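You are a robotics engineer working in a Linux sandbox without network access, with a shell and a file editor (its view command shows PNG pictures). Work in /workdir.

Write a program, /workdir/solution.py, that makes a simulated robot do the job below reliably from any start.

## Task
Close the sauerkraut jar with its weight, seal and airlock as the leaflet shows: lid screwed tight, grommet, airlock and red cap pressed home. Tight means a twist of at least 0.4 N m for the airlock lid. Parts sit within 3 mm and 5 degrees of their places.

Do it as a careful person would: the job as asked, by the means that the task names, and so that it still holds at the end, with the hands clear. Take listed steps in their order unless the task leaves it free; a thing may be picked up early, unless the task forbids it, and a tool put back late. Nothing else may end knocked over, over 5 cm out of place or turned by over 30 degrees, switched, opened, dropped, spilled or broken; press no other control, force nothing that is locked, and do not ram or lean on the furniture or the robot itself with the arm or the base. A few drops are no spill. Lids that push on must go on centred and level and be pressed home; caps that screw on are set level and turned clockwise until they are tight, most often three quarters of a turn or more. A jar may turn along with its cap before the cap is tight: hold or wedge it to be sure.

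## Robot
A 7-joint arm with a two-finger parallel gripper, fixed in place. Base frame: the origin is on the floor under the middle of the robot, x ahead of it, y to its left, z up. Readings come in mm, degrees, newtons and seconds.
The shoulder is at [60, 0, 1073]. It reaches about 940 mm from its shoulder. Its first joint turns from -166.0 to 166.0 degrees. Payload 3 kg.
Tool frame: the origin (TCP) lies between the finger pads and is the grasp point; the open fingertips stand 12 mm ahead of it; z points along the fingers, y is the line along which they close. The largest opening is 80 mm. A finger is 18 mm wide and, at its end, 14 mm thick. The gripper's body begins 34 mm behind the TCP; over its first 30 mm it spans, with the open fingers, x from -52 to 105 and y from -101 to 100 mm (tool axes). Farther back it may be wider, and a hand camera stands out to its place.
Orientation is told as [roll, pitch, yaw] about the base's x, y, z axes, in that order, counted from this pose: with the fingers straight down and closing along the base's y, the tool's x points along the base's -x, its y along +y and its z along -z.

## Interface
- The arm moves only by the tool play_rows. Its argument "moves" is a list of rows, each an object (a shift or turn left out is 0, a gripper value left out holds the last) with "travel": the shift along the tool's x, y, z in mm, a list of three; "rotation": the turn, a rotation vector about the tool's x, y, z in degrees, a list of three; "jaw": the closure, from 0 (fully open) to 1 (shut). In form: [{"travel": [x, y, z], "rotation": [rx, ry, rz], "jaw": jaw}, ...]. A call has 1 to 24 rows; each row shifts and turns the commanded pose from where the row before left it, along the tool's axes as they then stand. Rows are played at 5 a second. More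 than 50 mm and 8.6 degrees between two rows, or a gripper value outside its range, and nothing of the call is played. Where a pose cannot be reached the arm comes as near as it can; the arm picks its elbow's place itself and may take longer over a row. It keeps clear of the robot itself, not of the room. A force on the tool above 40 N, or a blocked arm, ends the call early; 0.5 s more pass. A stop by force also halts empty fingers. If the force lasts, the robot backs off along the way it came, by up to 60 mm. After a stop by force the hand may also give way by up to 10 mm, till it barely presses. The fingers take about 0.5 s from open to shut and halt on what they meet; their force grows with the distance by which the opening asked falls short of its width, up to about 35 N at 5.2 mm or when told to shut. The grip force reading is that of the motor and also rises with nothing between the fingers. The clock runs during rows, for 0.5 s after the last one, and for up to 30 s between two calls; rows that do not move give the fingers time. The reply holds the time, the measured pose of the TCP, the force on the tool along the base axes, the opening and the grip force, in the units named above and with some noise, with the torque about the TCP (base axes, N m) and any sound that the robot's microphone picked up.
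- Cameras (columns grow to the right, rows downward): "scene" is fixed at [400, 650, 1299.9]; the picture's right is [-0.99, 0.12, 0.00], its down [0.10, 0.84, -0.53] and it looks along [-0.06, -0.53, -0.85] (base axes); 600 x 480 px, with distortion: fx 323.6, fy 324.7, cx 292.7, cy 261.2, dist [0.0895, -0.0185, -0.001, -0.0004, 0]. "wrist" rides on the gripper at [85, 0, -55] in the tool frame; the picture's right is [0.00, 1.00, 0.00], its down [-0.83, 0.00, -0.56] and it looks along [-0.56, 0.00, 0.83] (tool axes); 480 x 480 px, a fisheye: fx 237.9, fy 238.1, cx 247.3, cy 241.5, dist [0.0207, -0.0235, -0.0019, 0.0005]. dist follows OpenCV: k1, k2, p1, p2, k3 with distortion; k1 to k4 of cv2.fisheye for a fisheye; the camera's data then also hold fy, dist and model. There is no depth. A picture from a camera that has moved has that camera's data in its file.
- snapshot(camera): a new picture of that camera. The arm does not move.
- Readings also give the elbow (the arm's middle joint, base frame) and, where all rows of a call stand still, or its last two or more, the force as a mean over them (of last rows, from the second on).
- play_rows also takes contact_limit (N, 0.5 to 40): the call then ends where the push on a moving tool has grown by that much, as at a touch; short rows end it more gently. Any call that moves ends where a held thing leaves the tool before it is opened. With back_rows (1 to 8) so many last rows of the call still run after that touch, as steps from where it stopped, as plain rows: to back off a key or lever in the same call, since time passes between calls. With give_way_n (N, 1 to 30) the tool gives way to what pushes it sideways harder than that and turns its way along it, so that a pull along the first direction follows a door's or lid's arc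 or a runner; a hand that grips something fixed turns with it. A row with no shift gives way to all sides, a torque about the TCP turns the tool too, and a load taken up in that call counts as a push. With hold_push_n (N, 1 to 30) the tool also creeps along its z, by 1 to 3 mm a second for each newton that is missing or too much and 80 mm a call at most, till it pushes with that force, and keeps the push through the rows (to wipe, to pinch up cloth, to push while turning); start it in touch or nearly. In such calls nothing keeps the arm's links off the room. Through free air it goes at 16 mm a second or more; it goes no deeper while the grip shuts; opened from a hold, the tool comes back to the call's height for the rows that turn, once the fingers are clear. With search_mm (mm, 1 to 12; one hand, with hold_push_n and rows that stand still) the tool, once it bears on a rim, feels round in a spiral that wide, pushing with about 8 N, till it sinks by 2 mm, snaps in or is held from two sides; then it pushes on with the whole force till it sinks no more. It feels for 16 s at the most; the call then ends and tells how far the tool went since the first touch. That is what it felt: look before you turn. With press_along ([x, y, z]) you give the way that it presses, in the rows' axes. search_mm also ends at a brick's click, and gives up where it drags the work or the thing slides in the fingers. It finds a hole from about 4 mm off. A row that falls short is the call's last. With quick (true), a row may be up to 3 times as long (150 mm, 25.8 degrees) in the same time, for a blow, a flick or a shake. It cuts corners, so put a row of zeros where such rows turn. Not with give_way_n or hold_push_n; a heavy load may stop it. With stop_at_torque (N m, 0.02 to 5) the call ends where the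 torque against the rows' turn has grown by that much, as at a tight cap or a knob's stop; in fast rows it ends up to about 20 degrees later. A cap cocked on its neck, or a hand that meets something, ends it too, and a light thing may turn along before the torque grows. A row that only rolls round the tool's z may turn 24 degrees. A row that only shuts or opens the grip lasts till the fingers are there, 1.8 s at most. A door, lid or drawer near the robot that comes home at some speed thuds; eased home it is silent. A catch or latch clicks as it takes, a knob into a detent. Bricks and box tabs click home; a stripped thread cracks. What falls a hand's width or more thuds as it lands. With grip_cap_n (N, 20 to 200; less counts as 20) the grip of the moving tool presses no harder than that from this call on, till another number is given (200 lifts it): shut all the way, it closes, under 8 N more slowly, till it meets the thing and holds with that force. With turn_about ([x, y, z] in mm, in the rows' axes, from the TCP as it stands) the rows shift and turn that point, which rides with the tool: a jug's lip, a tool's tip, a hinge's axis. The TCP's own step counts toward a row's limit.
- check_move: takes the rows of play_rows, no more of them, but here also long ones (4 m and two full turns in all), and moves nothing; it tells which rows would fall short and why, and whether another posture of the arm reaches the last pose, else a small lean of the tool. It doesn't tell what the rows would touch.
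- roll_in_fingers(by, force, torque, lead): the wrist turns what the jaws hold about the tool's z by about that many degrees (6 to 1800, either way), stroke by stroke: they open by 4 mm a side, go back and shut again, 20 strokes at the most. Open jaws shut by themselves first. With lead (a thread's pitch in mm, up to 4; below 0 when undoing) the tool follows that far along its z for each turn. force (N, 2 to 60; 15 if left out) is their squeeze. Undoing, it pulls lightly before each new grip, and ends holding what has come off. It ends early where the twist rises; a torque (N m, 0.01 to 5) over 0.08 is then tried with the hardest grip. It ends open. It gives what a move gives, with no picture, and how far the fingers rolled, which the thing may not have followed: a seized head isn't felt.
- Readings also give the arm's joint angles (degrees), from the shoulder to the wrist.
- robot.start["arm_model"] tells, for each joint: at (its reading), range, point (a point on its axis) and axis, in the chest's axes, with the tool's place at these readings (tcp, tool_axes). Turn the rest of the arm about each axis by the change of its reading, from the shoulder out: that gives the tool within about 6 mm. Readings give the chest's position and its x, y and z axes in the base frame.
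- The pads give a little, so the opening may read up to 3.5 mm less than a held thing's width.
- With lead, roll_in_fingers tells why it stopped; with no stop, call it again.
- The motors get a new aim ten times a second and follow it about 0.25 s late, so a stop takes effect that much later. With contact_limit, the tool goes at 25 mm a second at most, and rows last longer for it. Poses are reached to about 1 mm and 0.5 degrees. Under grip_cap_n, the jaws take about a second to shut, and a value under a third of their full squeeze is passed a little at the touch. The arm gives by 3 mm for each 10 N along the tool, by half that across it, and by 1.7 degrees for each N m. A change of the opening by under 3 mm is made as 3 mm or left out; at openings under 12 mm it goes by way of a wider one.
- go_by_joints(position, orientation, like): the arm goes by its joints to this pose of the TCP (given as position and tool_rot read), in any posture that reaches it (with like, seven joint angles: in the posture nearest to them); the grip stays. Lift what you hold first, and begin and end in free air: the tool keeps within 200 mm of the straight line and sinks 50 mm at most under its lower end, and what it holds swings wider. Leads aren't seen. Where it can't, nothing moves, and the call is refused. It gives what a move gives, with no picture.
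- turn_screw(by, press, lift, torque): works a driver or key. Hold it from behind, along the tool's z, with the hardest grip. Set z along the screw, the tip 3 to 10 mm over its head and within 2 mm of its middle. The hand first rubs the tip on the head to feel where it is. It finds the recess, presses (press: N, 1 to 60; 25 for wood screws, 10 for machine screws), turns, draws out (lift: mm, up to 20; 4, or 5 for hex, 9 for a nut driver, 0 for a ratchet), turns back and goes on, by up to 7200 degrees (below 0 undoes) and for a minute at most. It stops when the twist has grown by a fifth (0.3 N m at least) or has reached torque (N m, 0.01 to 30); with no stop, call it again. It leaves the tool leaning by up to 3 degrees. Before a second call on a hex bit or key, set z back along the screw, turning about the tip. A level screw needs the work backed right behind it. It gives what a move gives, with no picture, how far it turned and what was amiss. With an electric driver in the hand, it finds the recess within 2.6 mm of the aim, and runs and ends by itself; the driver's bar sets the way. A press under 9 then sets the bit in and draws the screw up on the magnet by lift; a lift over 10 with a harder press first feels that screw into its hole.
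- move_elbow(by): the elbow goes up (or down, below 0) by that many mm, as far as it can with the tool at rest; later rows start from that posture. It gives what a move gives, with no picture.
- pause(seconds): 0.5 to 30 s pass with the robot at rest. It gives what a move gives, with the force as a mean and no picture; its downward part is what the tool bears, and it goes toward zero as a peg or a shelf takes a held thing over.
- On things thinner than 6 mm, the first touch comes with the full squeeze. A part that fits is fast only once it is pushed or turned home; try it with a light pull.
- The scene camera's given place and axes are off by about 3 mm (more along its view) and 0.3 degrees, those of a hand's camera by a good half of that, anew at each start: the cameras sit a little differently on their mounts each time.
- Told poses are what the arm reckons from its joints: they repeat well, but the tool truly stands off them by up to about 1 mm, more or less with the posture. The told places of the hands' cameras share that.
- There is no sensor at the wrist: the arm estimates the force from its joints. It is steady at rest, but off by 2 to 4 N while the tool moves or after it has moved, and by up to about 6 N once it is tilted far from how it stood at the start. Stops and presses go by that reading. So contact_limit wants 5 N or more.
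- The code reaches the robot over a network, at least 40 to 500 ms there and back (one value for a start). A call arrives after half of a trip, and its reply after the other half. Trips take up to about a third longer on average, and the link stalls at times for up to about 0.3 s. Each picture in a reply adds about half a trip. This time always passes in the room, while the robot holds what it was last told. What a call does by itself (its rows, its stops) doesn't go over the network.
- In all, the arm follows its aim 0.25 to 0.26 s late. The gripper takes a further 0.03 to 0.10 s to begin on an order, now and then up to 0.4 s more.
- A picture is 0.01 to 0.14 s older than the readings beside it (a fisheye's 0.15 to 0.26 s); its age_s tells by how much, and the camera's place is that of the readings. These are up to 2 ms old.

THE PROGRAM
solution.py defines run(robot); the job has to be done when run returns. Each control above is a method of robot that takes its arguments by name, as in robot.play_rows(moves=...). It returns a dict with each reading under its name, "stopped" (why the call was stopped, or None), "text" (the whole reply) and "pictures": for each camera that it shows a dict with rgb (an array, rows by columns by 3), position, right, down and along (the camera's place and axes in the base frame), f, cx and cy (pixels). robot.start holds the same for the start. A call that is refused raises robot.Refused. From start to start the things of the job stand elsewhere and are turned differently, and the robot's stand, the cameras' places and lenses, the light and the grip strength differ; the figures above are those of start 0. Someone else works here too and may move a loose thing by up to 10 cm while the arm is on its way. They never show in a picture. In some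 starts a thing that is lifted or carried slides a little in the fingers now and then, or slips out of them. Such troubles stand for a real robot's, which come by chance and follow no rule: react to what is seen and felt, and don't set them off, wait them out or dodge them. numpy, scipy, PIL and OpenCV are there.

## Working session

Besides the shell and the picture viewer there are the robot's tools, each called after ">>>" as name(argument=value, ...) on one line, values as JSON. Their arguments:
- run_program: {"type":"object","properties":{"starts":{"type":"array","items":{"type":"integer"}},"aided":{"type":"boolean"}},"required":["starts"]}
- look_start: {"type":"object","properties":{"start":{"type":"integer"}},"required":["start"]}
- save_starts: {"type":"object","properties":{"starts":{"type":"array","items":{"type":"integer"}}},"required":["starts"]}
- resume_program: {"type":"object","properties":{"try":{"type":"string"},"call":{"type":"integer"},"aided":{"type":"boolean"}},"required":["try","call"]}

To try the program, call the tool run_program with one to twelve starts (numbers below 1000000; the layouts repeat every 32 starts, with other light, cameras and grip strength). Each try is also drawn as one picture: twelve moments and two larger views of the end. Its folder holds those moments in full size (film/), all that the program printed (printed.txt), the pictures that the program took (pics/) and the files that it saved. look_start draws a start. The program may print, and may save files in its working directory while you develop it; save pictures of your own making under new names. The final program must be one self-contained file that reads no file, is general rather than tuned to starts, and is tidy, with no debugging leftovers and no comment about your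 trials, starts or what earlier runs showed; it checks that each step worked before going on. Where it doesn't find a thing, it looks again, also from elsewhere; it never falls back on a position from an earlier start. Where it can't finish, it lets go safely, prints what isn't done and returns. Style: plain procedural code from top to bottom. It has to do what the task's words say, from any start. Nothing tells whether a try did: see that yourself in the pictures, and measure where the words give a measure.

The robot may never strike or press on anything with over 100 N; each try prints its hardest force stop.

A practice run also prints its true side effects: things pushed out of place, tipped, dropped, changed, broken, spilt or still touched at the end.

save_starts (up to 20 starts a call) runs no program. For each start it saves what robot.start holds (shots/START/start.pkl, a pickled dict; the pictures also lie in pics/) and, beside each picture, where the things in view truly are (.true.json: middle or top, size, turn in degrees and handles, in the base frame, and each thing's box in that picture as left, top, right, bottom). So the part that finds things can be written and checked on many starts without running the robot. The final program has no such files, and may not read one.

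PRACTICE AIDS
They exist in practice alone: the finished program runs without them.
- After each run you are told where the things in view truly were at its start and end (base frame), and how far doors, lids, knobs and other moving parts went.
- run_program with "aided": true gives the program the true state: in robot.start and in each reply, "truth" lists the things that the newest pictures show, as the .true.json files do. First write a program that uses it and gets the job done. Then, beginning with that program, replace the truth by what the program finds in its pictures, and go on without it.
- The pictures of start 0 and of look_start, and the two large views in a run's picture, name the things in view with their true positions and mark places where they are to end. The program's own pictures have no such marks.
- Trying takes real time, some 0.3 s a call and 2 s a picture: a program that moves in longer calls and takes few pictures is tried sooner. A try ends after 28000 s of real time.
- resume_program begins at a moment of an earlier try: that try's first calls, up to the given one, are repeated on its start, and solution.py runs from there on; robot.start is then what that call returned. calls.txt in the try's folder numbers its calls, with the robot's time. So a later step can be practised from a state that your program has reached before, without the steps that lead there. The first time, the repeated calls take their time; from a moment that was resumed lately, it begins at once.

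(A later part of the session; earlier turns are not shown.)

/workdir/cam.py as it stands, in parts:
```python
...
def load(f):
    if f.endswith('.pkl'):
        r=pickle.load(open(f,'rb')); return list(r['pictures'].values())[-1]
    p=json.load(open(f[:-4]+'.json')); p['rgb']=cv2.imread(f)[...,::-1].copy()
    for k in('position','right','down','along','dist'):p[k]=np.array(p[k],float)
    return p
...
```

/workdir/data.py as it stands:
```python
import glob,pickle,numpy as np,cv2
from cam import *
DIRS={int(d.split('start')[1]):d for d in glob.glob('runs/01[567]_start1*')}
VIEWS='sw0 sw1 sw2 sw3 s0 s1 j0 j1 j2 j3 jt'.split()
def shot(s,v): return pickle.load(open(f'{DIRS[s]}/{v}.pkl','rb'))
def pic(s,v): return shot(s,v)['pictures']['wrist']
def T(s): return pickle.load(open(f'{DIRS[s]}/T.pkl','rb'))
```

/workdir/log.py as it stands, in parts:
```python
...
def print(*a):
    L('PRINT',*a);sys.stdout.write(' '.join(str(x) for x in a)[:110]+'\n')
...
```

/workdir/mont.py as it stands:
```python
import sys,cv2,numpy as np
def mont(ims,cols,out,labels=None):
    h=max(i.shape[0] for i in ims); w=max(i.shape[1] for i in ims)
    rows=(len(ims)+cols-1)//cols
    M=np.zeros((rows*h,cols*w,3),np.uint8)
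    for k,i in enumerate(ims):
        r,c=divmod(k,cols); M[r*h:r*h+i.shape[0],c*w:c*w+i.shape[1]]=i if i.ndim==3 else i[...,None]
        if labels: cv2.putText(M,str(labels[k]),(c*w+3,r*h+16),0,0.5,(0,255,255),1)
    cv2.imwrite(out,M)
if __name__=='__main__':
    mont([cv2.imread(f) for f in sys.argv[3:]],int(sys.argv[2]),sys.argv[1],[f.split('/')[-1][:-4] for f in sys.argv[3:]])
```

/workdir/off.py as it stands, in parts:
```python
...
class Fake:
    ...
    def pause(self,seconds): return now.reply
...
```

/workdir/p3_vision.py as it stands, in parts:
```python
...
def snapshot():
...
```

```bash
cd /workdir && cat p4_steps.py log.py build.sh
```

```text
# ---------------------------------------------------------------- looking around

def look_from(bearing, distance, yaw, height=TRAVEL):
    shoulder = arm.points[0] * [1, 1, 0]
    travel(shoulder + distance * heading(bearing) + height * UP, tool_axes(bearing + yaw))
    return snapshot()


def survey():
    """Find the jar, calibrate the camera over it, and map the parts and all else on the table."""
    set_jaws(80)
    views = []
    for bearings, distance in (([-30, 10, 50, 90], 480), ([-60, -15, 30, 75, 110], 620)):
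        if azimuth(tool_pose()[0]) > 30:
            bearings.reverse()
        views += [look_from(bearing, distance, 0, 1150) for bearing in bearings]
        balance(views)
        room.jar = find_jar(views)
        if room.jar is not None:
            break
    else:
        raise Trouble("the jar is nowhere to be seen")
    bearing = azimuth(room.jar - arm.points[0])
    travel(room.jar + (TRAVEL - TABLE) * UP, tool_axes(bearing))
    for reach in (25, 6):
        close = []
        for yaw in (-90, 0, 90, 180) if reach > 6 else (180, 90, 0, -90):
            travel(room.jar + (RIM + 60) * UP, tool_axes(bearing + yaw))
            close.append(snapshot())
        calibrate(close)
        rim = fit("jar", pose(room.jar), close, (20, 20, 0.5, 0, 0, 0), reach)
        rim = fit("jar", rim, close, (5, 5, 0.5, 0, 0, 0), 4)
        room.jar = np.array([*rim.foot[:2], TABLE])
        if rim.score > 0.22:
            break
    else:
        raise Trouble("the jar's rim is not where it should be")
    go_overhead()
    views += close + [look_from(bearing + side, 700, 180 - side) for side in (-22, 0, 22)]
    for view in views:
        aim(view)
    map_room(views)
    room.parts = find_parts(list(SHAPES), views)


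def look_at(spot, count, heights=(135, 200, 280)):
    """Take close pictures of a spot, each from another side."""
    views = []
    for _ in range(count):
        poses = []
        for height, lean, yaw in product(heights, (0, 15, -15, 30), range(0, 360, 30)):
            axes = tool_axes(yaw, lean)
            place = spot - height * axes[:, 2]
            eye = place + axes @ camera.mount
            if spot[2] < TABLE + 100 and behind_jar(eye, spot + 20 * unit(room.jar - spot), stack_top()):
                continue
            alike = sum(np.exp(-angle_between(unit(eye - spot), unit(view.eye - spot)) / 20) for view in views)
            poses.append((place, axes, height / 8 + abs(lean) / 4 + 50 * alike))
        go_overhead()
        take_route(plan(poses, hand_balls(80), obstacles(), 5, most=30))
        views.append(snapshot())
    return views


def loose_parts():
    return [name for name in SHAPES if name not in room.fitted]


def locate(name):
    """Measure a part from close by; where it is not as expected, search the table for it."""
    bearing = azimuth(room.jar - arm.points[0])
    searches = [[(side, distance, yaw) for side in (-35, -12, 12, 35)]
                for distance, yaw in ((700, 150), (450, 0), (600, -80))]
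    for search in searches:
        for _ in range(2):
            if name not in room.parts:
                break
            spot = middle(name, room.parts[name])
            views = look_at(spot, 2)
            found = find_parts(loose_parts(), views)
            room.parts.update({other: part for other, part in found.items() if part.score > 0.6})
            if name not in found or found[name].score < 0.45:
                del room.parts[name]
                break
            room.parts[name] = found[name]
            if np.linalg.norm(middle(name, found[name]) - spot) < 50:
                return found[name]
        go_overhead()
        views = [look_from(bearing + side, distance, yaw) for side, distance, yaw in search]
        room.parts.update({other: part for other, part in find_parts(loose_parts(), views).items() if part.score > 0.35})
    raise Trouble(f"the {name} is nowhere to be seen")


def look_at_jar(count=2):
    """Pictures of the top of the jar from opposite sides."""
    go_overhead()
    set_jaws(80)
    bearing = azimuth(room.jar - arm.points[0])
    yaws = [bearing + yaw for yaw in ((-75, 105) if count == 2 else (-90, 0, 90, 180))]
    place = room.jar + (stack_top() + 55) * UP
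    routes = plan([(place, tool_axes(yaw), 0) for yaw in (yaws[0], yaws[-1])], hand_balls(80), obstacles(), 1)
    if take_route(routes).choice:
        yaws.reverse()
    views = [snapshot()]
    for before, yaw in zip(yaws, yaws[1:]):
        travel(place, tool_axes((before + yaw) / 2))
        travel(place, tool_axes(yaw))
        views.append(snapshot())
    return views


# ---------------------------------------------------------------- picking up

def grips(name, part, opening):
    """Poses for taking a part, with costs. A lean is the angle between the fingers and the part's axis."""
    tilt = angle_between(part.axis, UP)
    frame = turn(UP, azimuth(part.axis)) @ turn([0, 1, 0], tilt)
    most = {"body": 90, "float": 60, "grommet": 40, "weight": 15}.get(name, 30)
    poses = []
    for lean, yaw in product(np.arange(-90, 91, 7.5), range(0, 360, 15)):
        own = tool_axes(yaw, lean)
        axes = frame @ own
        slant, slope = angle_between(axes[:, 2], -UP), abs(axes[2, 1])
        if abs(lean) > most or slant > 50 or slope > 0.3:
            continue
        place = part.foot + (GRIPS[name][0] + abs(own[2]) @ [9, 0, 12]) * part.axis
        if name == "seal":
            place += 37 * axes[:, 1]
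        place[2] = max(place[2], TABLE + 1.5 + abs(axes[2]) @ [9, opening / 2 + 14, 12])
        poses.append((place, axes, 0.5 * abs(lean) + 0.01 * slant ** 2 + 40 * slope))
    return poses


def in_room(held):
    place, axes = tool_pose()
    return pose(place + axes @ held.foot, axes @ held.axis)


def in_hand(part):
    place, axes = tool_pose()
    return pose((part.foot - place) @ axes, part.axis @ axes)


def holding(name):
    return now.held is not None and abs(now.reply["opening"] - GRIPS[name][1]) < 3


def pick(name):
    part = locate(name)
    go_overhead()
    for spare in (18, 8):
        opening = GRIPS[name][1] + spare
        routes = plan(grips(name, part, opening), hand_balls(opening), obstacles(name), 45)
        if routes:
            break
    route = take_route(routes)
    set_jaws(opening)
    seen = fit(name, part, [snapshot()], (2, 2, 0.3, 0, 0, 3))
    shift = middle(name, seen) - middle(name, part)
    if seen.score < 0.4 or np.linalg.norm(shift) > 5:
        raise Trouble(f"the {name} has moved")
    if move(route.place + shift, route.axes, step=5, contact_limit=7):
        rise(45, step=10)
        raise Trouble(f"the fingers met something on their way to the {name}")
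    set_jaws(0)
    now.held = in_hand(seen)
    if not holding(name):
        set_jaws(opening)
        raise Trouble(f"the fingers missed the {name}")
    if name != "seal":
        axis = unit(now.held.axis * [1, 0, 1])
        now.held = pose((middle(name, now.held) - length(name) / 2 * axis) * [1, 0, 1], axis)
    travel(tool_pose()[0] + 45 * UP, step=8)
    measure_held(name)


def measure_held(name):
    """See how the part sits in the fingers."""
    view = snapshot()
    if not holding(name):
        raise Trouble(f"the {name} slipped out of the fingers")
    slack = (3, 1, 3, 5, 5, 0) if name == "seal" else (1.5, 0, 2, 0, 3, 0)
    seen = fit(name, in_room(now.held), [view], slack, 6, tool_pose()[1])
    if seen.score > 0.4:
        now.held = in_hand(seen)


# ---------------------------------------------------------------- putting on

def tool_for(height, axes):
    """The tool's pose, near these axes, that holds the part upright over the jar with its foot at this height."""
    axes = least_turn(axes @ now.held.axis, UP) @ axes
    return room.jar + height * UP - axes @ now.held.foot, axes


def bring(name, clear):
    """Carry the held part to over the jar, with its foot at a height where it is clear of everything."""
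    go_overhead()
    upright = tool_for(0, tool_pose()[1])[1]
    end = SEATS[name] + {"weight": 42, "seal": 4, "float": 20}.get(name, 2)
    poses = [(*tool_for(end, turn(UP, yaw) @ upright), 0) for yaw in range(0, 360, 15)]
    take_route(plan(poses, hand_balls(now.reply["opening"]), obstacles(), clear + 20 - end))
    if name not in ("weight", "body"):
        measure_held(name)
    travel(*tool_for(clear, tool_pose()[1]), step=10)
    if not holding(name):
        raise Trouble(f"the {name} slipped out of the fingers")


def foot_height():
    return in_room(now.held).foot[2] - TABLE


def lower(height):
    """Lower the held part until it touches something or its foot is at this height."""
    act("pause", seconds=0.5)
    move(*tool_for(height, tool_pose()[1]), step=2, contact_limit=6)
    return foot_height()


def press(free, most):
    """Push down in small steps until a snap has been followed by a firm push, or the push reaches the most."""
    now.sounds.clear()
    sunk = 0
    while sunk < 40:
        push = now.reply["ft_force"][2] - free
        if push > most or ("snap" in now.sounds[-1:] and push > 18):
            break
        step = 3 if push < 12 else 1.5
        if rise(-step):
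            break
        sunk += step
    while now.reply["ft_force"][2] - free > 5 and sunk > 0:
        rise(3, step=1.5)
        sunk -= 3
    return "snap" in now.sounds[-1:]


def let_go(name, spare=14):
    set_jaws(GRIPS[name][1] + spare)
    room.parts[name], now.held = in_room(now.held), None
    travel(tool_pose()[0] + 40 * UP, step=10)


def put_weight():
    bring("weight", RIM + 6)
    if lower(SEATS["weight"] - 10) > SEATS["weight"] + 10:
        raise Trouble("the weight did not go into the jar")
    let_go("weight", 6)


def put_seal():
    bring("seal", RIM + 6)
    if lower(SEATS["seal"] - 4) > SEATS["seal"] + 5:
        raise Trouble("the seal did not go into the jar's mouth")
    let_go("seal", 10)


def put_lid():
    bring("lid", RIM + 9)
    if lower(SEATS["lid"]) > RIM + 1:
        raise Trouble("the lid did not go over the jar's neck")
    let_go("lid")


def put_float():
    bring("float", SEATS["body"] + length("body") + 6)
    if lower(SEATS["body"] + length("body") + 1.5 - GRIPS["float"][0]) > SEATS["float"] + 30:
        raise Trouble("the float did not go into the airlock")
    let_go("float")


def put_push_fit(name, below):
    bring(name, SEATS[below] + length(below) + 6)
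    free = now.reply["ft_force"][2]
    lower(SEATS[name] - 2)
    if not press(free, 33):
        raise Trouble(f"the {name} did not snap in")
    let_go(name)


def twist():
    return -now.reply["torque"][2]


def screw_lid():
    """Turn the lid clockwise, stroke by stroke, until it is tight."""
    lid = room.parts["lid"]
    axes = tool_axes(azimuth(room.jar - arm.points[0]) + 180)
    place = lid.foot + (GRIPS["lid"][0] + 12) * UP
    go_overhead()
    set_jaws(GRIPS["lid"][1] + 16)
    take_route(plan([(place, axes, 0)], hand_balls(65), obstacles("lid"), 30))
    for _ in range(7):
        move(place, axes, step=5, contact_limit=7)
        free = twist()
        set_jaws(0)
        now.held = in_hand(lid)
        if not holding("lid"):
            raise Trouble("the fingers missed the lid")
        rows = int(min(now.reply["joints allow a turn about the tool's z of"][0] - 25, 240) // 10)
        act("play_rows", moves=[{"rotation": [0, 0, 10]}] * rows, hold_push_n=5, stop_at_torque=0.3)
        if now.reply["stopped"]:
            for _ in range(12):
                if abs(twist() - free) > 0.7:
                    break
                act("play_rows", moves=[{"rotation": [0, 0, 1.5]}])
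        tight = abs(twist() - free) > 0.6
        lid = in_room(now.held)
        place = tool_pose()[0]
        set_jaws(GRIPS["lid"][1] + 16)
        room.parts["lid"], now.held = lid, None
        travel(place + 25 * UP, step=10)
        if tight:
            return
        back = now.reply["joints allow a turn about the tool's z of"][1] + 25
        act("play_rows", moves=[{"rotation": [0, 0, -20]}] * int(min(-back, 260) // 20))
        axes = tool_axes(azimuth(-tool_pose()[1][:, 0]))
    raise Trouble("the lid does not get tight")


def check(name):
    views = look_at_jar(4 if name == "weight" else 2)
    seen = fit(name, pose(room.jar + SEATS[name] * UP), views, (3, 3, 5, 3, 3, 0), 10)
    if name == "weight":
        room.jar[:2] = fit("jar", pose(room.jar), views, (3, 3, 0.5, 0, 0, 0), 4).foot[:2]
    elif name in ("seal", "lid", "grommet"):
        room.jar[:2] = middle(name, seen)[:2]
    return seen


def run(robot):
    now.robot, now.reply = robot, robot.start
    learn_arm(robot.start)
    place, axes = tool_pose()
    camera.mount = (robot.start["pictures"]["wrist"]["position"] - place) @ axes
    survey()
    steps = {"weight": put_weight, "seal": put_seal, "lid": put_lid, "float": put_float,
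             "grommet": lambda: put_push_fit("grommet", "lid"), "body": lambda: put_push_fit("body", "grommet"),
             "cap": lambda: put_push_fit("cap", "body")}
    for name in SHAPES:
        for _ in range(4):
            try:
                if not holding(name):
                    pick(name)
                steps[name]()
                if name == "lid":
                    screw_lid()
                del room.parts[name]
                room.fitted.append(name)
                check(name)
                break
            except (Trouble, robot.Refused) as trouble:
                print(f"{name}: {trouble}")
        else:
            print(f"Not done: {', '.join(loose_parts())}")
            break
    go_overhead()


# ======== development logging
import pickle,time,functools,sys
np.set_printoptions(precision=1,suppress=True,linewidth=220)
_T={};_n=[0];_calls=[0];_lines=[]
def L(*a):
    _lines.append(f"[{_calls[0]} {now.reply['clock']:.0f}s] "+' '.join(str(x) for x in a));open('log.txt','w').write('\n'.join(_lines)+'\n')
def print(*a):
    L('PRINT',*a);sys.stdout.write(' '.join(str(x) for x in a)[:110]+'\n')
def _tr(r):
    for t in r.get('truth',[]):_T[t['name'].split()[-1]]=t
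def _err(n,part):
    if n not in _T:return ''
    t=_T[n];c=middle(n,part) if n!='jar' else part.foot+92*UP
    return f"err {c-t['centre']} tilt {angle_between(part.axis,UP):.1f}/{t['tilt']}"
_act=act
def act(call,**a):
    _calls[0]+=1
    try:r=_act(call,**a)
    except now.robot.Refused as e:L('REFUSED',call,str(e)[:200]);raise
    _tr(r)
    if r['stopped']:L('   STOP',call,r['position'],r['ft_force'],r['torque'],r['opening'],r['stopped'][:140])
    if r.get('heard'):L('   HEARD',r['heard'],r['position'],r['ft_force'])
    if _verbose[0]:L('      .',r['position'],'F',r['ft_force'],'T',r['torque'],r['opening'],_T.get(_verbose[0],{}).get('centre'),_T.get(_verbose[0],{}).get('tilt'))
    return r
_verbose=[None]
class _R:
    def __init__(s,r):s.r=r
    def __getattr__(s,k):return getattr(s.r,k)
    def snapshot(s,camera):
        r=s.r.snapshot(camera=camera);_calls[0]+=1;_tr(r);_n[0]+=1
        r['reply']={k:v for k,v in now.reply.items() if k!='pictures'};r['T']=dict(_T);r['state']=_state()
        pickle.dump(r,open(f'v{_n[0]:03}.pkl','wb'));return r
def _state():
    return dict(camera=dict(vars(camera)),room={k:(v.copy() if hasattr(v,'copy') else v) for k,v in vars(room).items() if k not in('maps','cloth')},held=now.held)
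def _wrap(name,after):
    f=globals()[name]
    def g(*a,**k):
        t=time.process_time();r=f(*a,**k);after(r,a,time.process_time()-t);return r
    globals()[name]=g
def _mark(name):
    f=globals()[name]
    def g(*a,**k):
        L('>>',name,*a);pickle.dump((_state(),room.maps,room.cloth,_T,vars(arm)),open(f's{_calls[0]:03}.pkl','wb'))
        if name in('press','screw_lid'):_verbose[0]=loose_parts()[0]
        try:return f(*a,**k)
        finally:_verbose[0]=None
    globals()[name]=g
_depth=[0]
_fit=fit
def fit(name,guess,views,*a,**k):
    r=_fit(name,guess,views,*a,**k);who=sys._getframe(1).f_code.co_name
    if who!='identify':L('  fit',who,name,f'v{_n[0]} score {r.score:.2f} swell {r.swell:.2f} moved',r.foot-guess.foot,f'{angle_between(r.axis,guess.axis):.1f}deg',_err(name,r))
    return r
_wrap('find_parts',lambda r,a,t:L(f'  found v{_n[0]} {t:.1f}s',*[f"\n        {n} {p.score:.2f} {middle(n,p)} {_err(n,p)}" for n,p in r.items() if n==a[0][0] or len(a[1])>2]))
_wrap('plan',lambda r,a,t:L(f'  plan {t:.1f}s n={len(r)}',*([f'cost {r[0].cost:.0f} gap {r[0].gap:.0f} slant {angle_between(r[0].axes[:,2],-UP):.0f} joints {r[0].posture is not None}',r[0].joints.round()] if r else [])))
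_wrap('calibrate',lambda r,a,t:L('  cal',np.round(camera.error*10),camera.mount))
_wrap('measure_held',lambda r,a,t:L('  held',now.held.foot,(now.held.axis*57.3),now.reply['opening']))
_wrap('lower',lambda r,a,t:L(f'  lowered to {r:.1f} (asked {a[0]})',_err(loose_parts()[0],in_room(now.held)),'off jar',in_room(now.held).foot[:2]-room.jar[:2]))
for _f in('pick','bring','press','screw_lid','check','let_go'):_mark(_f)
_run=run
def run(robot):
    _tr(robot.start);now.reply=robot.start;t=time.time()
    try:_run(_R(robot))
    finally:
        L('END real',round(time.time()-t),'cpu',round(time.process_time()))
        for n,t in _T.items():L('   ',n,np.array(t['centre'])-[*_T.get('jar',t)['centre'][:2],0],t['tilt'])
cd /workdir; cat p1_base.py p2_plan.py p3_vision.py p4_steps.py > final.py
if [ "$1" = final ]; then cp final.py solution.py; else cat final.py log.py $1 > solution.py; fi; python -c "import solution"
```

```bash
cd /workdir && head -90 runs/019_start122/log.txt; tail -20 runs/019_start122/calls.txt; sed -n 238,248p runs/019_start122/calls.txt; cat off.py
```

```text
[26 39s]   cal [  9. -14.  -6.   1.  -0.  -0.] [ 85.1  -0.8 -56.2]
[26 39s]   fit survey jar v8 score 0.36 swell 0.42 moved [ 9.   3.9 -0.1] 0.0deg err [ 0.  -0.1 -0.1] tilt 0.0/0
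[26 39s]   fit survey jar v8 score 0.35 swell 0.44 moved [-0. -0. -0.] 0.0deg err [ 0.  -0.1 -0.1] tilt 0.0/0
[36 52s]   found v11 5.9s 
        weight 0.66 [439.6 160.6 759.2] err [-0.4  0.6  1.2] tilt 0.0/0 
        seal 0.83 [754.2 222.9 746.4] err [ 0.2 -0.1  0.4] tilt 0.0/0 
        lid 0.82 [ 549.1 -131.4  758.5] err [ 0.1 -0.4  0.5] tilt 0.0/0 
        grommet 0.90 [731.  -46.2 748.7] err [-0.  -0.2 -0.3] tilt 0.0/0 
        body 0.68 [ 703.6 -207.   757.1] err [-0.4 -1.   0.1] tilt 90.0/90 
        float 0.80 [658.  209.8 765.6] err [-0.  -0.2  0.6] tilt 0.0/0 
        cap 0.72 [627.4 373.6 745.8] err [ 0.4  0.6 -0.2] tilt 0.0/0
[36 52s] >> pick weight
[36 52s]   plan 0.5s n=91 cost 21 gap 65 slant 0 joints False [  23.   -4.    0.  154.    0.   30. -157.]
[41 72s]   plan 0.6s n=76 cost 27 gap 60 slant 0 joints False [ -3.  -4.  26. 154.   4.  30. -10.]
[45 80s]   found v13 2.4s 
        weight 0.69 [439.8 159.8 759.1] err [-0.2 -0.2  1.1] tilt 0.0/0
[46 84s]   plan 1.0s n=221 cost 2 gap 58 slant 0 joints False [ -0.  19.  17. 151. -28.  12.  29.]
[51 91s]   fit pick weight v14 score 0.62 swell -0.08 moved [ 0.6  0.4 -0. ] 0.0deg err [0.4 0.2 1.1] tilt 0.0/0
[56 97s]   fit measure_held weight v15 score 0.46 swell -0.16 moved [ 1.6  0.4 -0.4] 1.4deg err [ 1.3 -0.   0.9] tilt 1.3/0
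[56 97s]   held [-2.1 -0.  36.4] [  1.4   0.  -57.3] 21.3
[56 97s] >> bring weight 182.0
[57 99s]   plan 0.5s n=84 cost 1 gap 57 slant 1 joints False [-16.   9.  21. 128.  -5.  45.  -6.]
[63 114s]    STOP play_rows [593.0, 49.0, 902.9] [0.6, -0.8, 1.4] [0.05, 0.09, 0.0] 21.3 stopped in row 7: the force on the tool changed by as much as was asked; the commanded pose now lies on the row's line, as far along as the 
[63 114s]   lowered to 126.5 (asked 116.0) err [1.3 0.3 0.5] tilt 0.4/0 off jar [-0.6 -0.5]
[63 114s] >> let_go weight 6
[65 116s] >> check weight
[67 119s]   plan 0.2s n=8 cost 2 gap 84 slant 0 joints False [-15.   6.  21. 128.  -3.  47.  92.]
[83 140s]   fit check weight v19 score 0.58 swell -0.21 moved [-2.1 -1.   2.3] 2.0deg err [0.4 0.2 2.3] tilt 2.0/0
[83 140s]   fit check jar v19 score 0.36 swell 0.39 moved [-0.2  0.  -0.1] 0.0deg err [-0.2 -0.1 -0.1] tilt 0.0/0
[83 140s] >> pick seal
[84 141s]   plan 0.6s n=105 cost 24 gap 35 slant 15 joints False [ -3.  36.  21. 105. -17.  28.  -3.]
[89 151s]   plan 0.5s n=94 cost 31 gap 44 slant 15 joints False [ 11.  38.  12.  97. -30.  40.  72.]
[93 157s]   found v21 2.0s 
        seal 0.82 [753.5 223.2 746.9] err [-0.5  0.2  0.9] tilt 0.0/0
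[94 160s]   plan 0.6s n=122 cost 11 gap 17 slant 8 joints False [  9.  57.  15.  81. -24.  38.  35.]
[99 168s]   fit pick seal v22 score 0.79 swell -0.12 moved [0.1 0.4 0.2] 0.0deg err [-0.5  0.6  1.2] tilt 0.0/0
[104 174s]   fit measure_held seal v23 score 0.94 swell -0.39 moved [ 1.3 -0.   0.5] 1.0deg err [-0.4 -0.3  0.5] tilt 1.0/1
[104 174s]   held [  1.3 -36.7  21.3] [ -7.6   1.1 -56.8] 7.4
[104 174s] >> bring seal 182.0
[106 178s]   plan 0.5s n=101 cost 3 gap 32 slant 8 joints False [ -9.  11.  18. 130. -13.  34.  49.]
[110 183s]   fit measure_held seal v24 score 0.92 swell -0.40 moved [ 0.2 -0.  -0.2] 0.4deg err [ 0.4 -0.2  0.4] tilt 0.2/0
[110 183s]   held [  1.2 -36.7  21.5] [ -7.3   0.8 -56.8] 7.4
[113 188s]    STOP play_rows [612.0, 82.8, 928.8] [-1.2, 0.6, 2.0] [0.11, 0.0, -0.07] 7.4 stopped in row 11: the force on the tool changed by as much as was asked; the commanded pose now lies on the row's line, as far along as the
[113 188s]   lowered to 166.8 (asked 162.0) err [0.1 0.6 0.3] tilt 0.5/1 off jar [0.3 0.7]
[113 188s] >> let_go seal 10
[115 191s] >> check seal
[117 194s]   plan 0.2s n=8 cost 1 gap 84 slant 0 joints False [-10.   5.  15. 127.  -2.  47.  76.]
[125 205s]   fit check seal v26 score 0.85 swell -0.57 moved [0.3 0.2 0.4] 0.5deg err [0.1 0.1 0.9] tilt 0.5/0
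[125 205s] >> pick lid
[126 207s]   plan 0.5s n=105 cost 18 gap 90 slant 0 joints False [ -25.   10.   10.  136.   -3.   34. -103.]
[131 214s]   plan 0.5s n=97 cost 24 gap 74 slant 0 joints False [-36.  10.  20. 136.  -6.  35.  49.]
[135 222s]   found v28 1.9s 
        lid 0.79 [ 549.1 -131.   757.9] err [ 0.1 -0.  -0.1] tilt 0.0/0
[136 225s]   plan 1.0s n=224 cost 1 gap 48 slant 0 joints False [-34.  28.  16. 134. -21.  21.  60.]
[141 231s]   fit pick lid v29 score 0.00 swell 0.00 moved [0. 0. 0.] 0.0deg err [-27.9  67.   -0.1] tilt 0.0/0
[141 231s] PRINT lid: the lid has moved
[141 231s] >> pick lid
[142 233s]   plan 0.5s n=103 cost 17 gap 74 slant 0 joints False [-36.  10.  20. 136.  -6.  34.  49.]
[147 240s]   plan 0.5s n=103 cost 24 gap 79 slant 0 joints False [ -26.   10.   11.  136.   -3.   34. -133.]
[151 248s]   found v31 2.2s 
        lid 0.90 [ 577.  -197.4  757.9] err [ 0.   0.6 -0.1] tilt 0.0/0
[152 252s]   plan 0.5s n=106 cost 17 gap 146 slant 0 joints False [ -28.   16.    7.  127.   -3.   38. -139.]
[157 259s]   plan 0.5s n=92 cost 24 gap 114 slant 0 joints False [-30.  16.   9. 127.  -4.  38.  12.]
[161 266s]   found v33 1.6s 
        lid 0.86 [ 577.2 -197.2  757.8] err [ 0.2  0.8 -0.2] tilt 0.0/0
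[162 270s]   plan 0.9s n=238 cost 0 gap 64 slant 0 joints False [-28.  32.   6. 125.  -8.  24.  14.]
[167 276s]   fit pick lid v34 score 0.86 swell -0.66 moved [ 0.6 -0.  -0.1] 0.0deg err [ 0.8  0.7 -0.3] tilt 0.0/0
[172 284s]   fit measure_held lid v35 score 0.77 swell -0.15 moved [ 0.  -0.  -0.3] 1.7deg err [ 0.7 -0.8 -1.1] tilt 1.7/0
[172 284s]   held [-0.7 -0.  37.4] [ -1.9  -0.  -57.3] 49.0
[172 284s] >> bring lid 185.0
[173 286s]   plan 0.3s n=81 cost 1 gap 52 slant 2 joints False [-16.   8.  21. 131.  -5.  40.   9.]
[177 291s]   fit measure_held lid v36 score 0.75 swell -0.10 moved [ 0.2  0.  -0.5] 0.6deg err [ 1.6 -0.3 -1.7] tilt 0.6/2
[177 291s]   held [-0.9  0.  37.9] [ -2.5  -0.  -57.2] 49.0
[180 296s]    STOP play_rows [593.9, 49.8, 948.4] [2.4, 0.4, 3.2] [0.15, -0.08, -0.15] 49.0 stopped in row 11: the force on the tool changed by as much as was asked; the commanded pose now lies on the row's line, as far along as the
[180 296s]   lowered to 170.6 (asked 162.5) err [ 2.5 -0.2 -1.9] tilt 0.2/0 off jar [ 1.5 -0.3]
[180 296s] >> let_go lid
[182 298s] >> screw_lid
[183 299s]       . [592.8, 50.3, 1099.8] F [2.0, 1.7, 0.8] T [-0.23, 0.22, -0.11] 63.0 [595.0, 50.0, 931.0] 0
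[184 300s]       . [592.8, 50.4, 1100.3] F [1.2, 0.6, 0.5] T [-0.09, 0.15, -0.09] 66.0 [595.0, 50.0, 931.0] 0
[184 300s]   plan 0.2s n=3 cost 7 gap 57 slant 0 joints True [ -34.   10.   40.  128.   -9.   44. -173.]
[185 306s]       . [595.7, 49.6, 1099.7] F [-0.1, -0.2, 0.7] T [0.09, -0.04, -0.03] 66.0 [595.0, 50.0, 931.0] 0
[186 307s]       . [595.7, 49.4, 976.2] F [1.8, 0.0, 0.5] T [0.0, 0.19, -0.07] 66.0 [595.0, 50.0, 931.0] 0
[187 309s]       . [595.7, 49.2, 947.3] F [1.0, 1.7, 0.9] T [-0.18, 0.01, 0.05] 66.0 [595.0, 50.0, 931.0] 0
[188 310s]       . [595.6, 49.7, 947.2] F [-0.2, 1.5, 0.9] T [-0.32, -0.12, 0.11] 49.3 [595.0, 50.0, 931.0] 0
[189 316s]       . [595.0, 51.4, 943.5] F [-1.7, 5.1, 4.2] T [-0.07, 0.08, 0.04] 49.3 [596.0, 51.0, 927.0] 0
[190 317s]       . [594.9, 51.6, 943.4] F [0.8, 1.8, 1.4] T [-0.2, 0.0, 0.01] 65.3 [596.0, 51.0, 927.0] 0
[191 318s]       . [595.6, 49.1, 967.7] F [-0.2, -1.6, 0.9] T [0.35, -0.12, 0.0] 65.3 [596.0, 51.0, 927.0] 0
[192 321s]       . [596.1, 49.0, 967.7] F [-0.1, 0.4, 1.9] T [0.0, -0.06, -0.06] 65.3 [596.0, 51.0, 927.0] 0
[193 323s]       . [594.8, 51.5, 943.5] F [-0.9, -0.1, 1.8] T [0.03, -0.09, -0.06] 65.3 [596.0, 51.0, 927.0] 0
[194 324s]       . [594.9, 50.7, 943.6] F [-0.2, -2.6, 0.8] T [0.09, -0.1, -0.03] 49.3 [596.0, 51.0, 927.0] 0
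287 476.2 s play_rows
288 478.0 s play_rows
289 479.1 s pause
290 479.2 s snapshot
291 481.0 s play_rows
292 485.9 s play_rows
293 487.7 s play_rows
294 488.8 s pause
295 488.9 s snapshot
296 492.4 s play_rows
297 498.1 s play_rows
298 500.3 s play_rows
299 501.1 s play_rows
300 502.1 s pause
301 502.2 s snapshot
302 504.7 s play_rows
303 505.6 s play_rows
304 506.6 s play_rows
305 507.6 s play_rows
306 509.9 s play_rows
238 395.2 s play_rows
239 396.2 s play_rows
240 397.3 s pause
241 397.4 s snapshot
242 400.0 s play_rows
243 401.0 s play_rows
244 402.0 s play_rows
245 403.0 s play_rows
246 405.2 s play_rows
247 407.0 s play_rows
248 408.7 s play_rows
# offline harness
from data import *
import time
exec(open('p1_base.py').read()+open('p2_plan.py').read()+open('p3_vision.py').read())
np.set_printoptions(precision=2,suppress=True,linewidth=200)
class Fake:
    def snapshot(self,camera): return self.r
    def pause(self,seconds): return now.reply
now.robot=Fake();camera.mount=np.array([85,0,-55.5])
def getview(f):
    r=pickle.load(open(f,'rb'));now.robot.r=r;now.reply=r['reply'];return snapshot()
def views_of(s,names=VIEWS):
    camera.error=np.zeros(6);room.jar=None;room.parts={};room.maps=[]
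    V=[getview(f'{DIRS[s]}/{v}.pkl') for v in names];balance(V);return V
def P(foot,axis=UP):return SimpleNamespace(foot=np.array(foot,float),axis=np.array(axis,float))
def truepart(t,n):
    c=np.array(t[n]['centre'])
    if n=='body':
        a=-heading(t[n]['yaw']);return P(c-42*a,a)
    return P([c[0],c[1],740 if n=='jar' else t[n]['foot_top_z'][0]])
def overlay(v,n,part,w=None,size=300):
    c=part.foot+part.axis*(OUTLINES[n][0][1]+OUTLINES[n][-1][2])/2
    p=dict(v.picture,position=v.eye,right=v.axes[:,0],down=v.axes[:,1],along=v.axes[:,2])
    w=w or {'grommet':50,'cap':70,'float':80}.get(n,120)
    im,to=aimed(p,c,w,size);e=edges(n,part,v,0)
    for q,f,s_ in zip(to(e.points),to(e.points+e.found[:,None]*e.outward),e.strength):
        cv2.circle(im,tuple((q*16).astype(int)),10,(0,255,0),-1,cv2.LINE_AA,4)
        if s_>.3:cv2.circle(im,tuple((f*16).astype(int)),10,(255,0,255),-1,cv2.LINE_AA,4)
    return im
from mont import mont
def setup(s,names=VIEWS):
    t,_=T(s);V=views_of(s,names);room.jar=truepart(t,'jar').foot;camera.error=pickle.load(open('tmp/cal.pkl','rb'))[s]
    for v in V:aim(v)
    return t,V
```

```bash
cd /workdir && grep -v '      \. ' runs/019_start116/log.txt | head -130
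```

```text
[26 39s]   cal [-21.  -8.   8.  -0.  -1.  -1.] [ 85.4   1.2 -56. ]
[26 39s]   fit survey jar v8 score 0.27 swell -0.26 moved [12.6 -0.1 -0.9] 0.0deg err [-0.4 -0.1 -0.9] tilt 0.0/0
[26 39s]   fit survey jar v8 score 0.30 swell -0.11 moved [ 0.1  0.  -0.6] 0.0deg err [-0.4 -0.  -1.4] tilt 0.0/0
[36 52s]   found v11 6.0s 
        weight 0.48 [587.5 477.6 757.7] err [-0.5 -0.4 -0.3] tilt 0.0/0 
        seal 0.73 [648.3 354.1 744.9] err [-0.7 -0.9 -1.1] tilt 0.0/0 
        lid 0.77 [590.4 -41.5 757.1] err [-0.6  1.5 -0.9] tilt 0.0/0 
        grommet 0.75 [736.7  77.5 747.5] err [-2.3  0.5 -1.5] tilt 0.0/0 
        body 0.43 [781.  242.9 755.2] err [-3.  -0.1 -1.8] tilt 90.0/90 
        float 0.76 [491.7 371.7 764. ] err [-0.3 -0.3 -1. ] tilt 0.0/0 
        cap 0.72 [802.7 334.3 744.9] err [-1.3 -0.7 -1.1] tilt 0.0/0
[36 52s] >> pick weight
[36 52s]   plan 0.5s n=78 cost 17 gap 146 slant 0 joints False [  37.   40.    7.   87.   -5.   54. -135.]
[41 71s]   plan 0.6s n=77 cost 24 gap 146 slant 0 joints False [ 52.  41. -12.  86.  10.  54.   7.]
[45 79s]   found v13 2.2s 
        weight 0.60 [587.8 477.9 758.2] err [-0.2 -0.1  0.2] tilt 0.0/0
[46 83s]   plan 0.8s n=179 cost 1 gap 55 slant 0 joints False [ 52.  53. -13.  84.  14.  45.  19.]
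[51 89s]   fit pick weight v14 score 0.58 swell -0.76 moved [ 0.3  0.4 -0.2] 0.0deg err [ 0.   0.4 -0. ] tilt 0.0/0
[56 96s]   fit measure_held weight v15 score 0.46 swell -0.24 moved [ 2.4  0.6 -0.7] 1.6deg err [ 0.9  1.1 -0.8] tilt 1.6/0
[56 96s]   held [-2.4  0.  36.8] [  1.7  -0.  -57.3] 21.2
[56 96s] >> bring weight 182.0
[57 98s]   plan 0.4s n=105 cost 1 gap 58 slant 2 joints False [ 44.  13. -29. 124.   9.  47.  24.]
[63 112s]    STOP play_rows [594.2, 150.6, 902.7] [1.2, -1.4, -1.5] [0.19, 0.07, 0.25] 21.2 stopped in row 6: the force on the tool changed by as much as was asked; the commanded pose now lies on the row's line, as far along as the 
[63 112s]   lowered to 125.8 (asked 116.0) err [ 1.5 -0.8 -1.2] tilt 0.2/1 off jar [1.  0.2]
[63 112s] >> let_go weight 6
[65 114s] >> check weight
[67 117s]   plan 0.2s n=7 cost 1 gap 84 slant 0 joints False [ 44.   9. -29. 124.   6.  48.  86.]
[83 137s]   fit check weight v19 score 0.62 swell -0.41 moved [-0.7  0.8 -0.7] 1.0deg err [ 0.1 -0.4 -0.7] tilt 1.0/0
[83 137s]   fit check jar v19 score 0.23 swell -0.27 moved [ 0.4  0.3 -0.7] 0.0deg err [ 0.   0.3 -0.7] tilt 0.0/0
[83 137s] >> pick seal
[84 139s]   plan 0.5s n=98 cost 18 gap 70 slant 0 joints False [  34.   37.   -3.   94.    3.   49. -150.]
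[89 146s]   plan 0.6s n=89 cost 24 gap 94 slant 0 joints False [ 49.  39. -21.  94.  17.  51.  -9.]
[93 154s]   found v21 2.4s 
        seal 0.88 [648.6 356.  744.6] err [-0.4  1.  -1.4] tilt 0.0/0
[94 159s]   plan 1.1s n=208 cost 1 gap 44 slant 0 joints False [ 47.  50. -14.  93.  18.  39. -21.]
[99 165s]   fit pick seal v22 score 0.79 swell -0.50 moved [-0.3  0.6 -0.4] 0.0deg err [-0.7  1.5 -1.8] tilt 0.0/0
[104 172s]   fit measure_held seal v23 score 0.91 swell -0.46 moved [ 0.6  0.9 -1.8] 0.8deg err [ 0.7  1.1 -3.8] tilt 0.7/0
[104 172s]   held [ -1.6 -36.6  23.4] [  0.5   0.5 -57.3] 7.9
[104 172s] >> bring seal 182.0
[106 175s]   plan 0.4s n=106 cost 2 gap 41 slant 1 joints False [ 46.  12. -27. 126.   9.  44. -17.]
[110 180s]   fit measure_held seal v24 score 0.90 swell -0.53 moved [-0.6 -0.2 -0.1] 1.0deg err [ 1.1  0.7 -4.8] tilt 1.0/1
[110 180s]   held [ -1.  -36.5  23.6] [  0.   -0.3 -57.3] 7.9
[113 185s]   lowered to 164.9 (asked 162.0) err [ 1.   1.2 -3.6] tilt 0.1/0 off jar [-0.  -0.1]
[113 185s] >> let_go seal 10
[115 188s] >> check seal
[117 191s]   plan 0.2s n=8 cost 1 gap 84 slant 0 joints False [ 44.   9. -29. 124.   6.  49.  71.]
[125 204s]   fit check seal v26 score 0.77 swell -0.69 moved [-0.8 -0.8 -2.3] 0.2deg err [ 0.2  0.5 -1.8] tilt 0.2/0
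[125 204s] >> pick lid
[126 206s]   plan 0.5s n=105 cost 18 gap 96 slant 0 joints False [  17.   14.  -21.  131.    8.   36. -100.]
[131 213s]   plan 0.6s n=92 cost 24 gap 60 slant 0 joints False [ 15.  14. -19. 131.   8.  36.  50.]
[135 221s]   found v28 1.8s 
        lid 0.75 [590.8 -42.2 756.5] err [-0.2  0.8 -1.5] tilt 0.0/0
[136 225s]   plan 0.8s n=228 cost 2 gap 30 slant 0 joints False [ 11.  30. -14. 129.  18.  23.  43.]
[141 231s]   fit pick lid v29 score 0.59 swell -0.64 moved [ 0.7 -0.7 -0.1] 0.0deg err [ 0.5  0.1 -1.6] tilt 0.0/0
[146 238s]   fit measure_held lid v30 score 0.76 swell -0.29 moved [-0.3  0.6 -2. ] 3.5deg err [ 0.9 -1.  -3.9] tilt 3.5/0
[146 238s]   held [ 0.4 -0.  38.8] [ -3.4   0.  -57.2] 48.4
[146 238s] >> bring lid 185.0
[148 242s]   plan 0.5s n=77 cost 1 gap 53 slant 3 joints False [ 27.  10. -10. 127.  -2.  42.  62.]
[152 246s]   fit measure_held lid v31 score 0.71 swell -0.07 moved [ 0.2 -0.2 -0.2] 0.2deg err [ 0.3 -0.9 -4.2] tilt 0.5/3
[152 246s]   held [ 0.2 -0.  39. ] [ -3.6   0.  -57.2] 48.4
[155 251s]    STOP play_rows [594.0, 150.1, 946.7] [3.2, -3.6, -1.8] [0.4, -0.15, 0.15] 48.2 stopped in row 12: the force on the tool changed by as much as was asked; the commanded pose now lies on the row's line, as far along as the
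[155 251s]   lowered to 167.7 (asked 162.5) err [ 1.7 -1.5 -4.8] tilt 0.2/0 off jar [ 1.5 -0.9]
[155 251s] >> let_go lid
[157 254s] >> screw_lid
[159 256s]   plan 0.2s n=3 cost 8 gap 54 slant 0 joints True [  16.   11.    0.  125.    0.   44. -180.]
[162 266s]    STOP play_rows [595.2, 148.1, 944.2] [2.0, -0.6, -0.3] [0.15, 0.12, 0.09] 63.2 stopped in row 7: the force on the tool changed by as much as was asked; the commanded pose now lies on the row's line, as far along as the 
[164 276s]    STOP play_rows [594.8, 149.9, 941.2] [3.8, -1.1, -1.4] [0.02, 0.3, 0.39] 48.1 stopped in row 24: the torque grew by the amount asked; the commanded pose is now the measured one
[188 314s]    STOP play_rows [595.5, 149.0, 935.2] [2.5, -3.6, -0.5] [0.09, 0.25, 0.35] 48.5 stopped in row 8: the torque grew by the amount asked; the commanded pose is now the measured one
[196 322s] >> check lid
[198 324s]   plan 0.2s n=8 cost 0 gap 84 slant 0 joints False [  23.    6.   -7.  123.    1.   51. -106.]
[206 335s]   fit check lid v33 score 0.76 swell -0.81 moved [ 0.6  1.  -3. ] 1.2deg err [-0.1  0.1 -3. ] tilt 1.2/0
[206 335s] >> pick grommet
[207 336s]   plan 0.5s n=101 cost 20 gap 32 slant 0 joints False [ 14.  36.  -9.  96.   7.  49. -28.]
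[212 345s]   plan 0.5s n=87 cost 25 gap 50 slant 0 joints False [   5.   35.    1.   96.   -1.   49. -143.]
[216 352s]   found v35 1.7s 
        grommet 0.94 [738.3  77.1 747.6] err [-0.7  0.1 -1.4] tilt 0.0/0
[217 356s]   plan 1.0s n=70 cost 18 gap 12 slant 8 joints True [  24.   54.  -23.   85.   29.   53. -161.]
[222 363s]   fit pick grommet v36 score 0.90 swell -0.30 moved [ 0.4 -0.4 -0.1] 0.0deg err [-0.3 -0.3 -1.4] tilt 0.0/0
[225 368s] PRINT grommet: the fingers missed the grommet
[225 368s] >> pick grommet
[227 371s]   plan 0.5s n=84 cost 18 gap 45 slant 0 joints False [  27.   39.  -24.   95.   19.   51. -155.]
[232 377s]   plan 0.4s n=86 cost 26 gap 33 slant 0 joints False [ 37.  43. -37.  94.  31.  54. -41.]
[236 385s]   found v38 2.1s 
        grommet 0.97 [738.   76.8 747.8] err [-1.   0.8 -1.2] tilt 0.0/0
[237 389s]   plan 0.9s n=78 cost 14 gap 13 slant 8 joints False [ 38.  61. -41.  87.  53.  57.  37.]
[242 397s]   fit pick grommet v39 score 0.97 swell -0.36 moved [ 0.2  1.3 -0.1] 0.0deg err [-0.8  2.1 -1.2] tilt 0.0/0
[245 402s] PRINT grommet: the fingers missed the grommet
[245 402s] >> pick grommet
[247 405s]   plan 0.5s n=80 cost 19 gap 33 slant 0 joints False [ 39.  44. -39.  94.  32.  54. -42.]
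[252 414s]   plan 0.5s n=79 cost 25 gap 45 slant 0 joints False [  26.   38.  -23.   95.   18.   50. -154.]
[256 421s]   found v41 1.9s 
        grommet 0.97 [738.2  76.9 747.9] err [-0.8 -0.1 -1.1] tilt 0.0/0
[257 425s]   plan 0.9s n=87 cost 14 gap 12 slant 8 joints False [  21.   53.  -19.   86.   26.   52. -159.]
[262 431s]   fit pick grommet v42 score 0.88 swell -0.33 moved [ 0.6 -0.4 -0.1] 0.0deg err [-0.3 -0.5 -1.2] tilt 0.0/0
[265 436s] PRINT grommet: the fingers missed the grommet
[265 436s] >> pick grommet
[267 439s]   plan 0.5s n=85 cost 18 gap 45 slant 0 joints False [  27.   38.  -24.   95.   19.   51. -155.]
[272 446s]   plan 0.5s n=87 cost 26 gap 33 slant 0 joints False [ 38.  43. -38.  94.  32.  54. -42.]
[276 453s]   found v44 1.8s 
        grommet 0.95 [737.9  76.2 748. ] err [-1.1  0.2 -1. ] tilt 0.0/0
[277 457s]   plan 0.9s n=87 cost 14 gap 14 slant 8 joints False [ 38.  61. -42.  86.  54.  58.  36.]
[282 465s]   fit pick grommet v45 score 0.97 swell -0.34 moved [-0.   1.4 -0.1] 0.0deg err [-1.1  1.6 -1.1] tilt 0.0/0
[285 470s] PRINT grommet: the fingers missed the grommet
[285 470s] PRINT Not done: grommet, body, float, cap
[287 474s] END real 427 cpu 46
[287 474s]     weight [  1.  -2. 884.] 0
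[287 474s]     seal [  0.   0. 912.] 0
[287 474s]     float [-103.  222.  765.] 0
[287 474s]     lid [  0.   0. 921.] 0
[287 474s]     grommet [144. -74. 749.] 0
[287 474s]     body [189.  93. 757.] 90
[287 474s]     cap [209. 185. 746.] 0
[287 474s]     jar [  0.   0. 832.] 0
[287 474s]     block [ 200. -160.  752.] 0
[287 474s]     leaflet [366. 155. 873.] 0
```

```bash
cd /workdir && cat > solution.py <<'E'
def run(robot):
    print(robot.start['text'][:600])
    r=robot.pause(seconds=1.0); print(r['opening'],r['finger_force'])
    r=robot.snapshot(camera='wrist')
E
ls runs | tail -5
```

```text
017_start130
017_start131
018_start117
019_start116
019_start122
```

>>> resume_program(try="019_start122", call=243, aided=true)

```text
start 122: the program ran to its end; ended at 403 s after 2 calls; force stops 0; side effects: kj grommet is still touched; picture: runs/020_start122/film.png
truly, at the start (base frame, mm): glass pickling weight middle [440.0, 160.0, 758.0], turned 167.0 degrees; jar seal middle [754.0, 223.0, 746.0], turned 80.0 degrees; airlock float middle [658.0, 210.0, 765.0], turned 80.0 degrees; airlock lid middle [549.0, -131.0, 758.0], turned 157.0 degrees; rubber grommet middle [731.0, -46.0, 749.0], turned -78.0 degrees; airlock body middle [704.0, -206.0, 757.0], turned 63.0 degrees; airlock cap middle [627.0, 373.0, 746.0], turned 11.0 degrees; sauerkraut jar middle [595.0, 50.0, 832.0], turned -90.0 degrees
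truly, at the end (base frame, mm): glass pickling weight middle [593.0, 49.0, 884.0], turned 161.0 degrees; airlock float middle [658.0, 210.0, 765.0], turned 80.0 degrees; airlock lid middle [595.0, 50.0, 921.0], turned -3.0 degrees; rubber grommet middle [731.0, -45.0, 750.0], turned -83.0 degrees; airlock body middle [704.0, -206.0, 757.0], turned 63.0 degrees; airlock cap middle [627.0, 373.0, 746.0], turned 11.0 degrees; drying block middle [795.0, -110.0, 752.0], turned -90.0 degrees; sauerkraut jar middle [595.0, 50.0, 832.0], turned -95.0 degrees; airlock leaflet middle [929.0, 204.0, 873.0], turned -89.0 degrees
clock: 401.0
position: [731.1, -45.5, 764.5]
tool_rot: [-0.1, 15.2, -15.2]
ft_force: [1.4, -0.1, 2.5]
mean force: [1.02, 0.06, 2.3]
torque: [0.01, 0.07, -0.07]
opening: 13.6
finger_force: 28.1
joint angles: [-2.4, 54.4, -2.7, 78.9, 5.6, 61.8, 7.5]
elbow: [364.1, -16.9, 1190.1]
joints allow a turn about the tool's z of: [130.0, -240.0]
chest position: [0.1, -0.0, 1073.0]
chest axes: [[1.0, 0.0, 0.0], [0.0, 1.0, 0.0], [0.0, 0.0, 1.0]]
13.5 27.9
```

```bash
cd /workdir && ls runs/020_start122 runs/020_start122/pics | head -30; python - <<'E'
from PIL import Image
import glob
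f=sorted(glob.glob('runs/020_start122/pics/*wrist.png'))[-1]
im=Image.open(f);print(f,im.size)
a=im.crop((180,220,320,360)).resize((700,700),Image.LANCZOS)
import pickle
r=pickle.load(open('runs/019_start122/v041.pkl','rb'))
b=Image.fromarray(r['pictures']['wrist']['rgb']).crop((180,140,320,280)).resize((700,700),Image.LANCZOS)
o=Image.new('RGB',(1400,700));o.paste(a,(0,0));o.paste(b,(700,0));o.save('tmp/a.png')
print(r['T']['grommet'])
E
```

```text
runs/020_start122:
calls.txt
film
film.png
pics
printed.txt
solution.py

runs/020_start122/pics:
284_wrist.json
284_wrist.png
runs/020_start122/pics/284_wrist.png (480, 480)
{'name': 'rubber grommet', 'centre': [731.0, -46.0, 749.0], 'size': [24.0, 23.0, 19.0], 'yaw': -78.0, 'tilt': 0, 'foot_top_z': [740.0, 759.0]}
```

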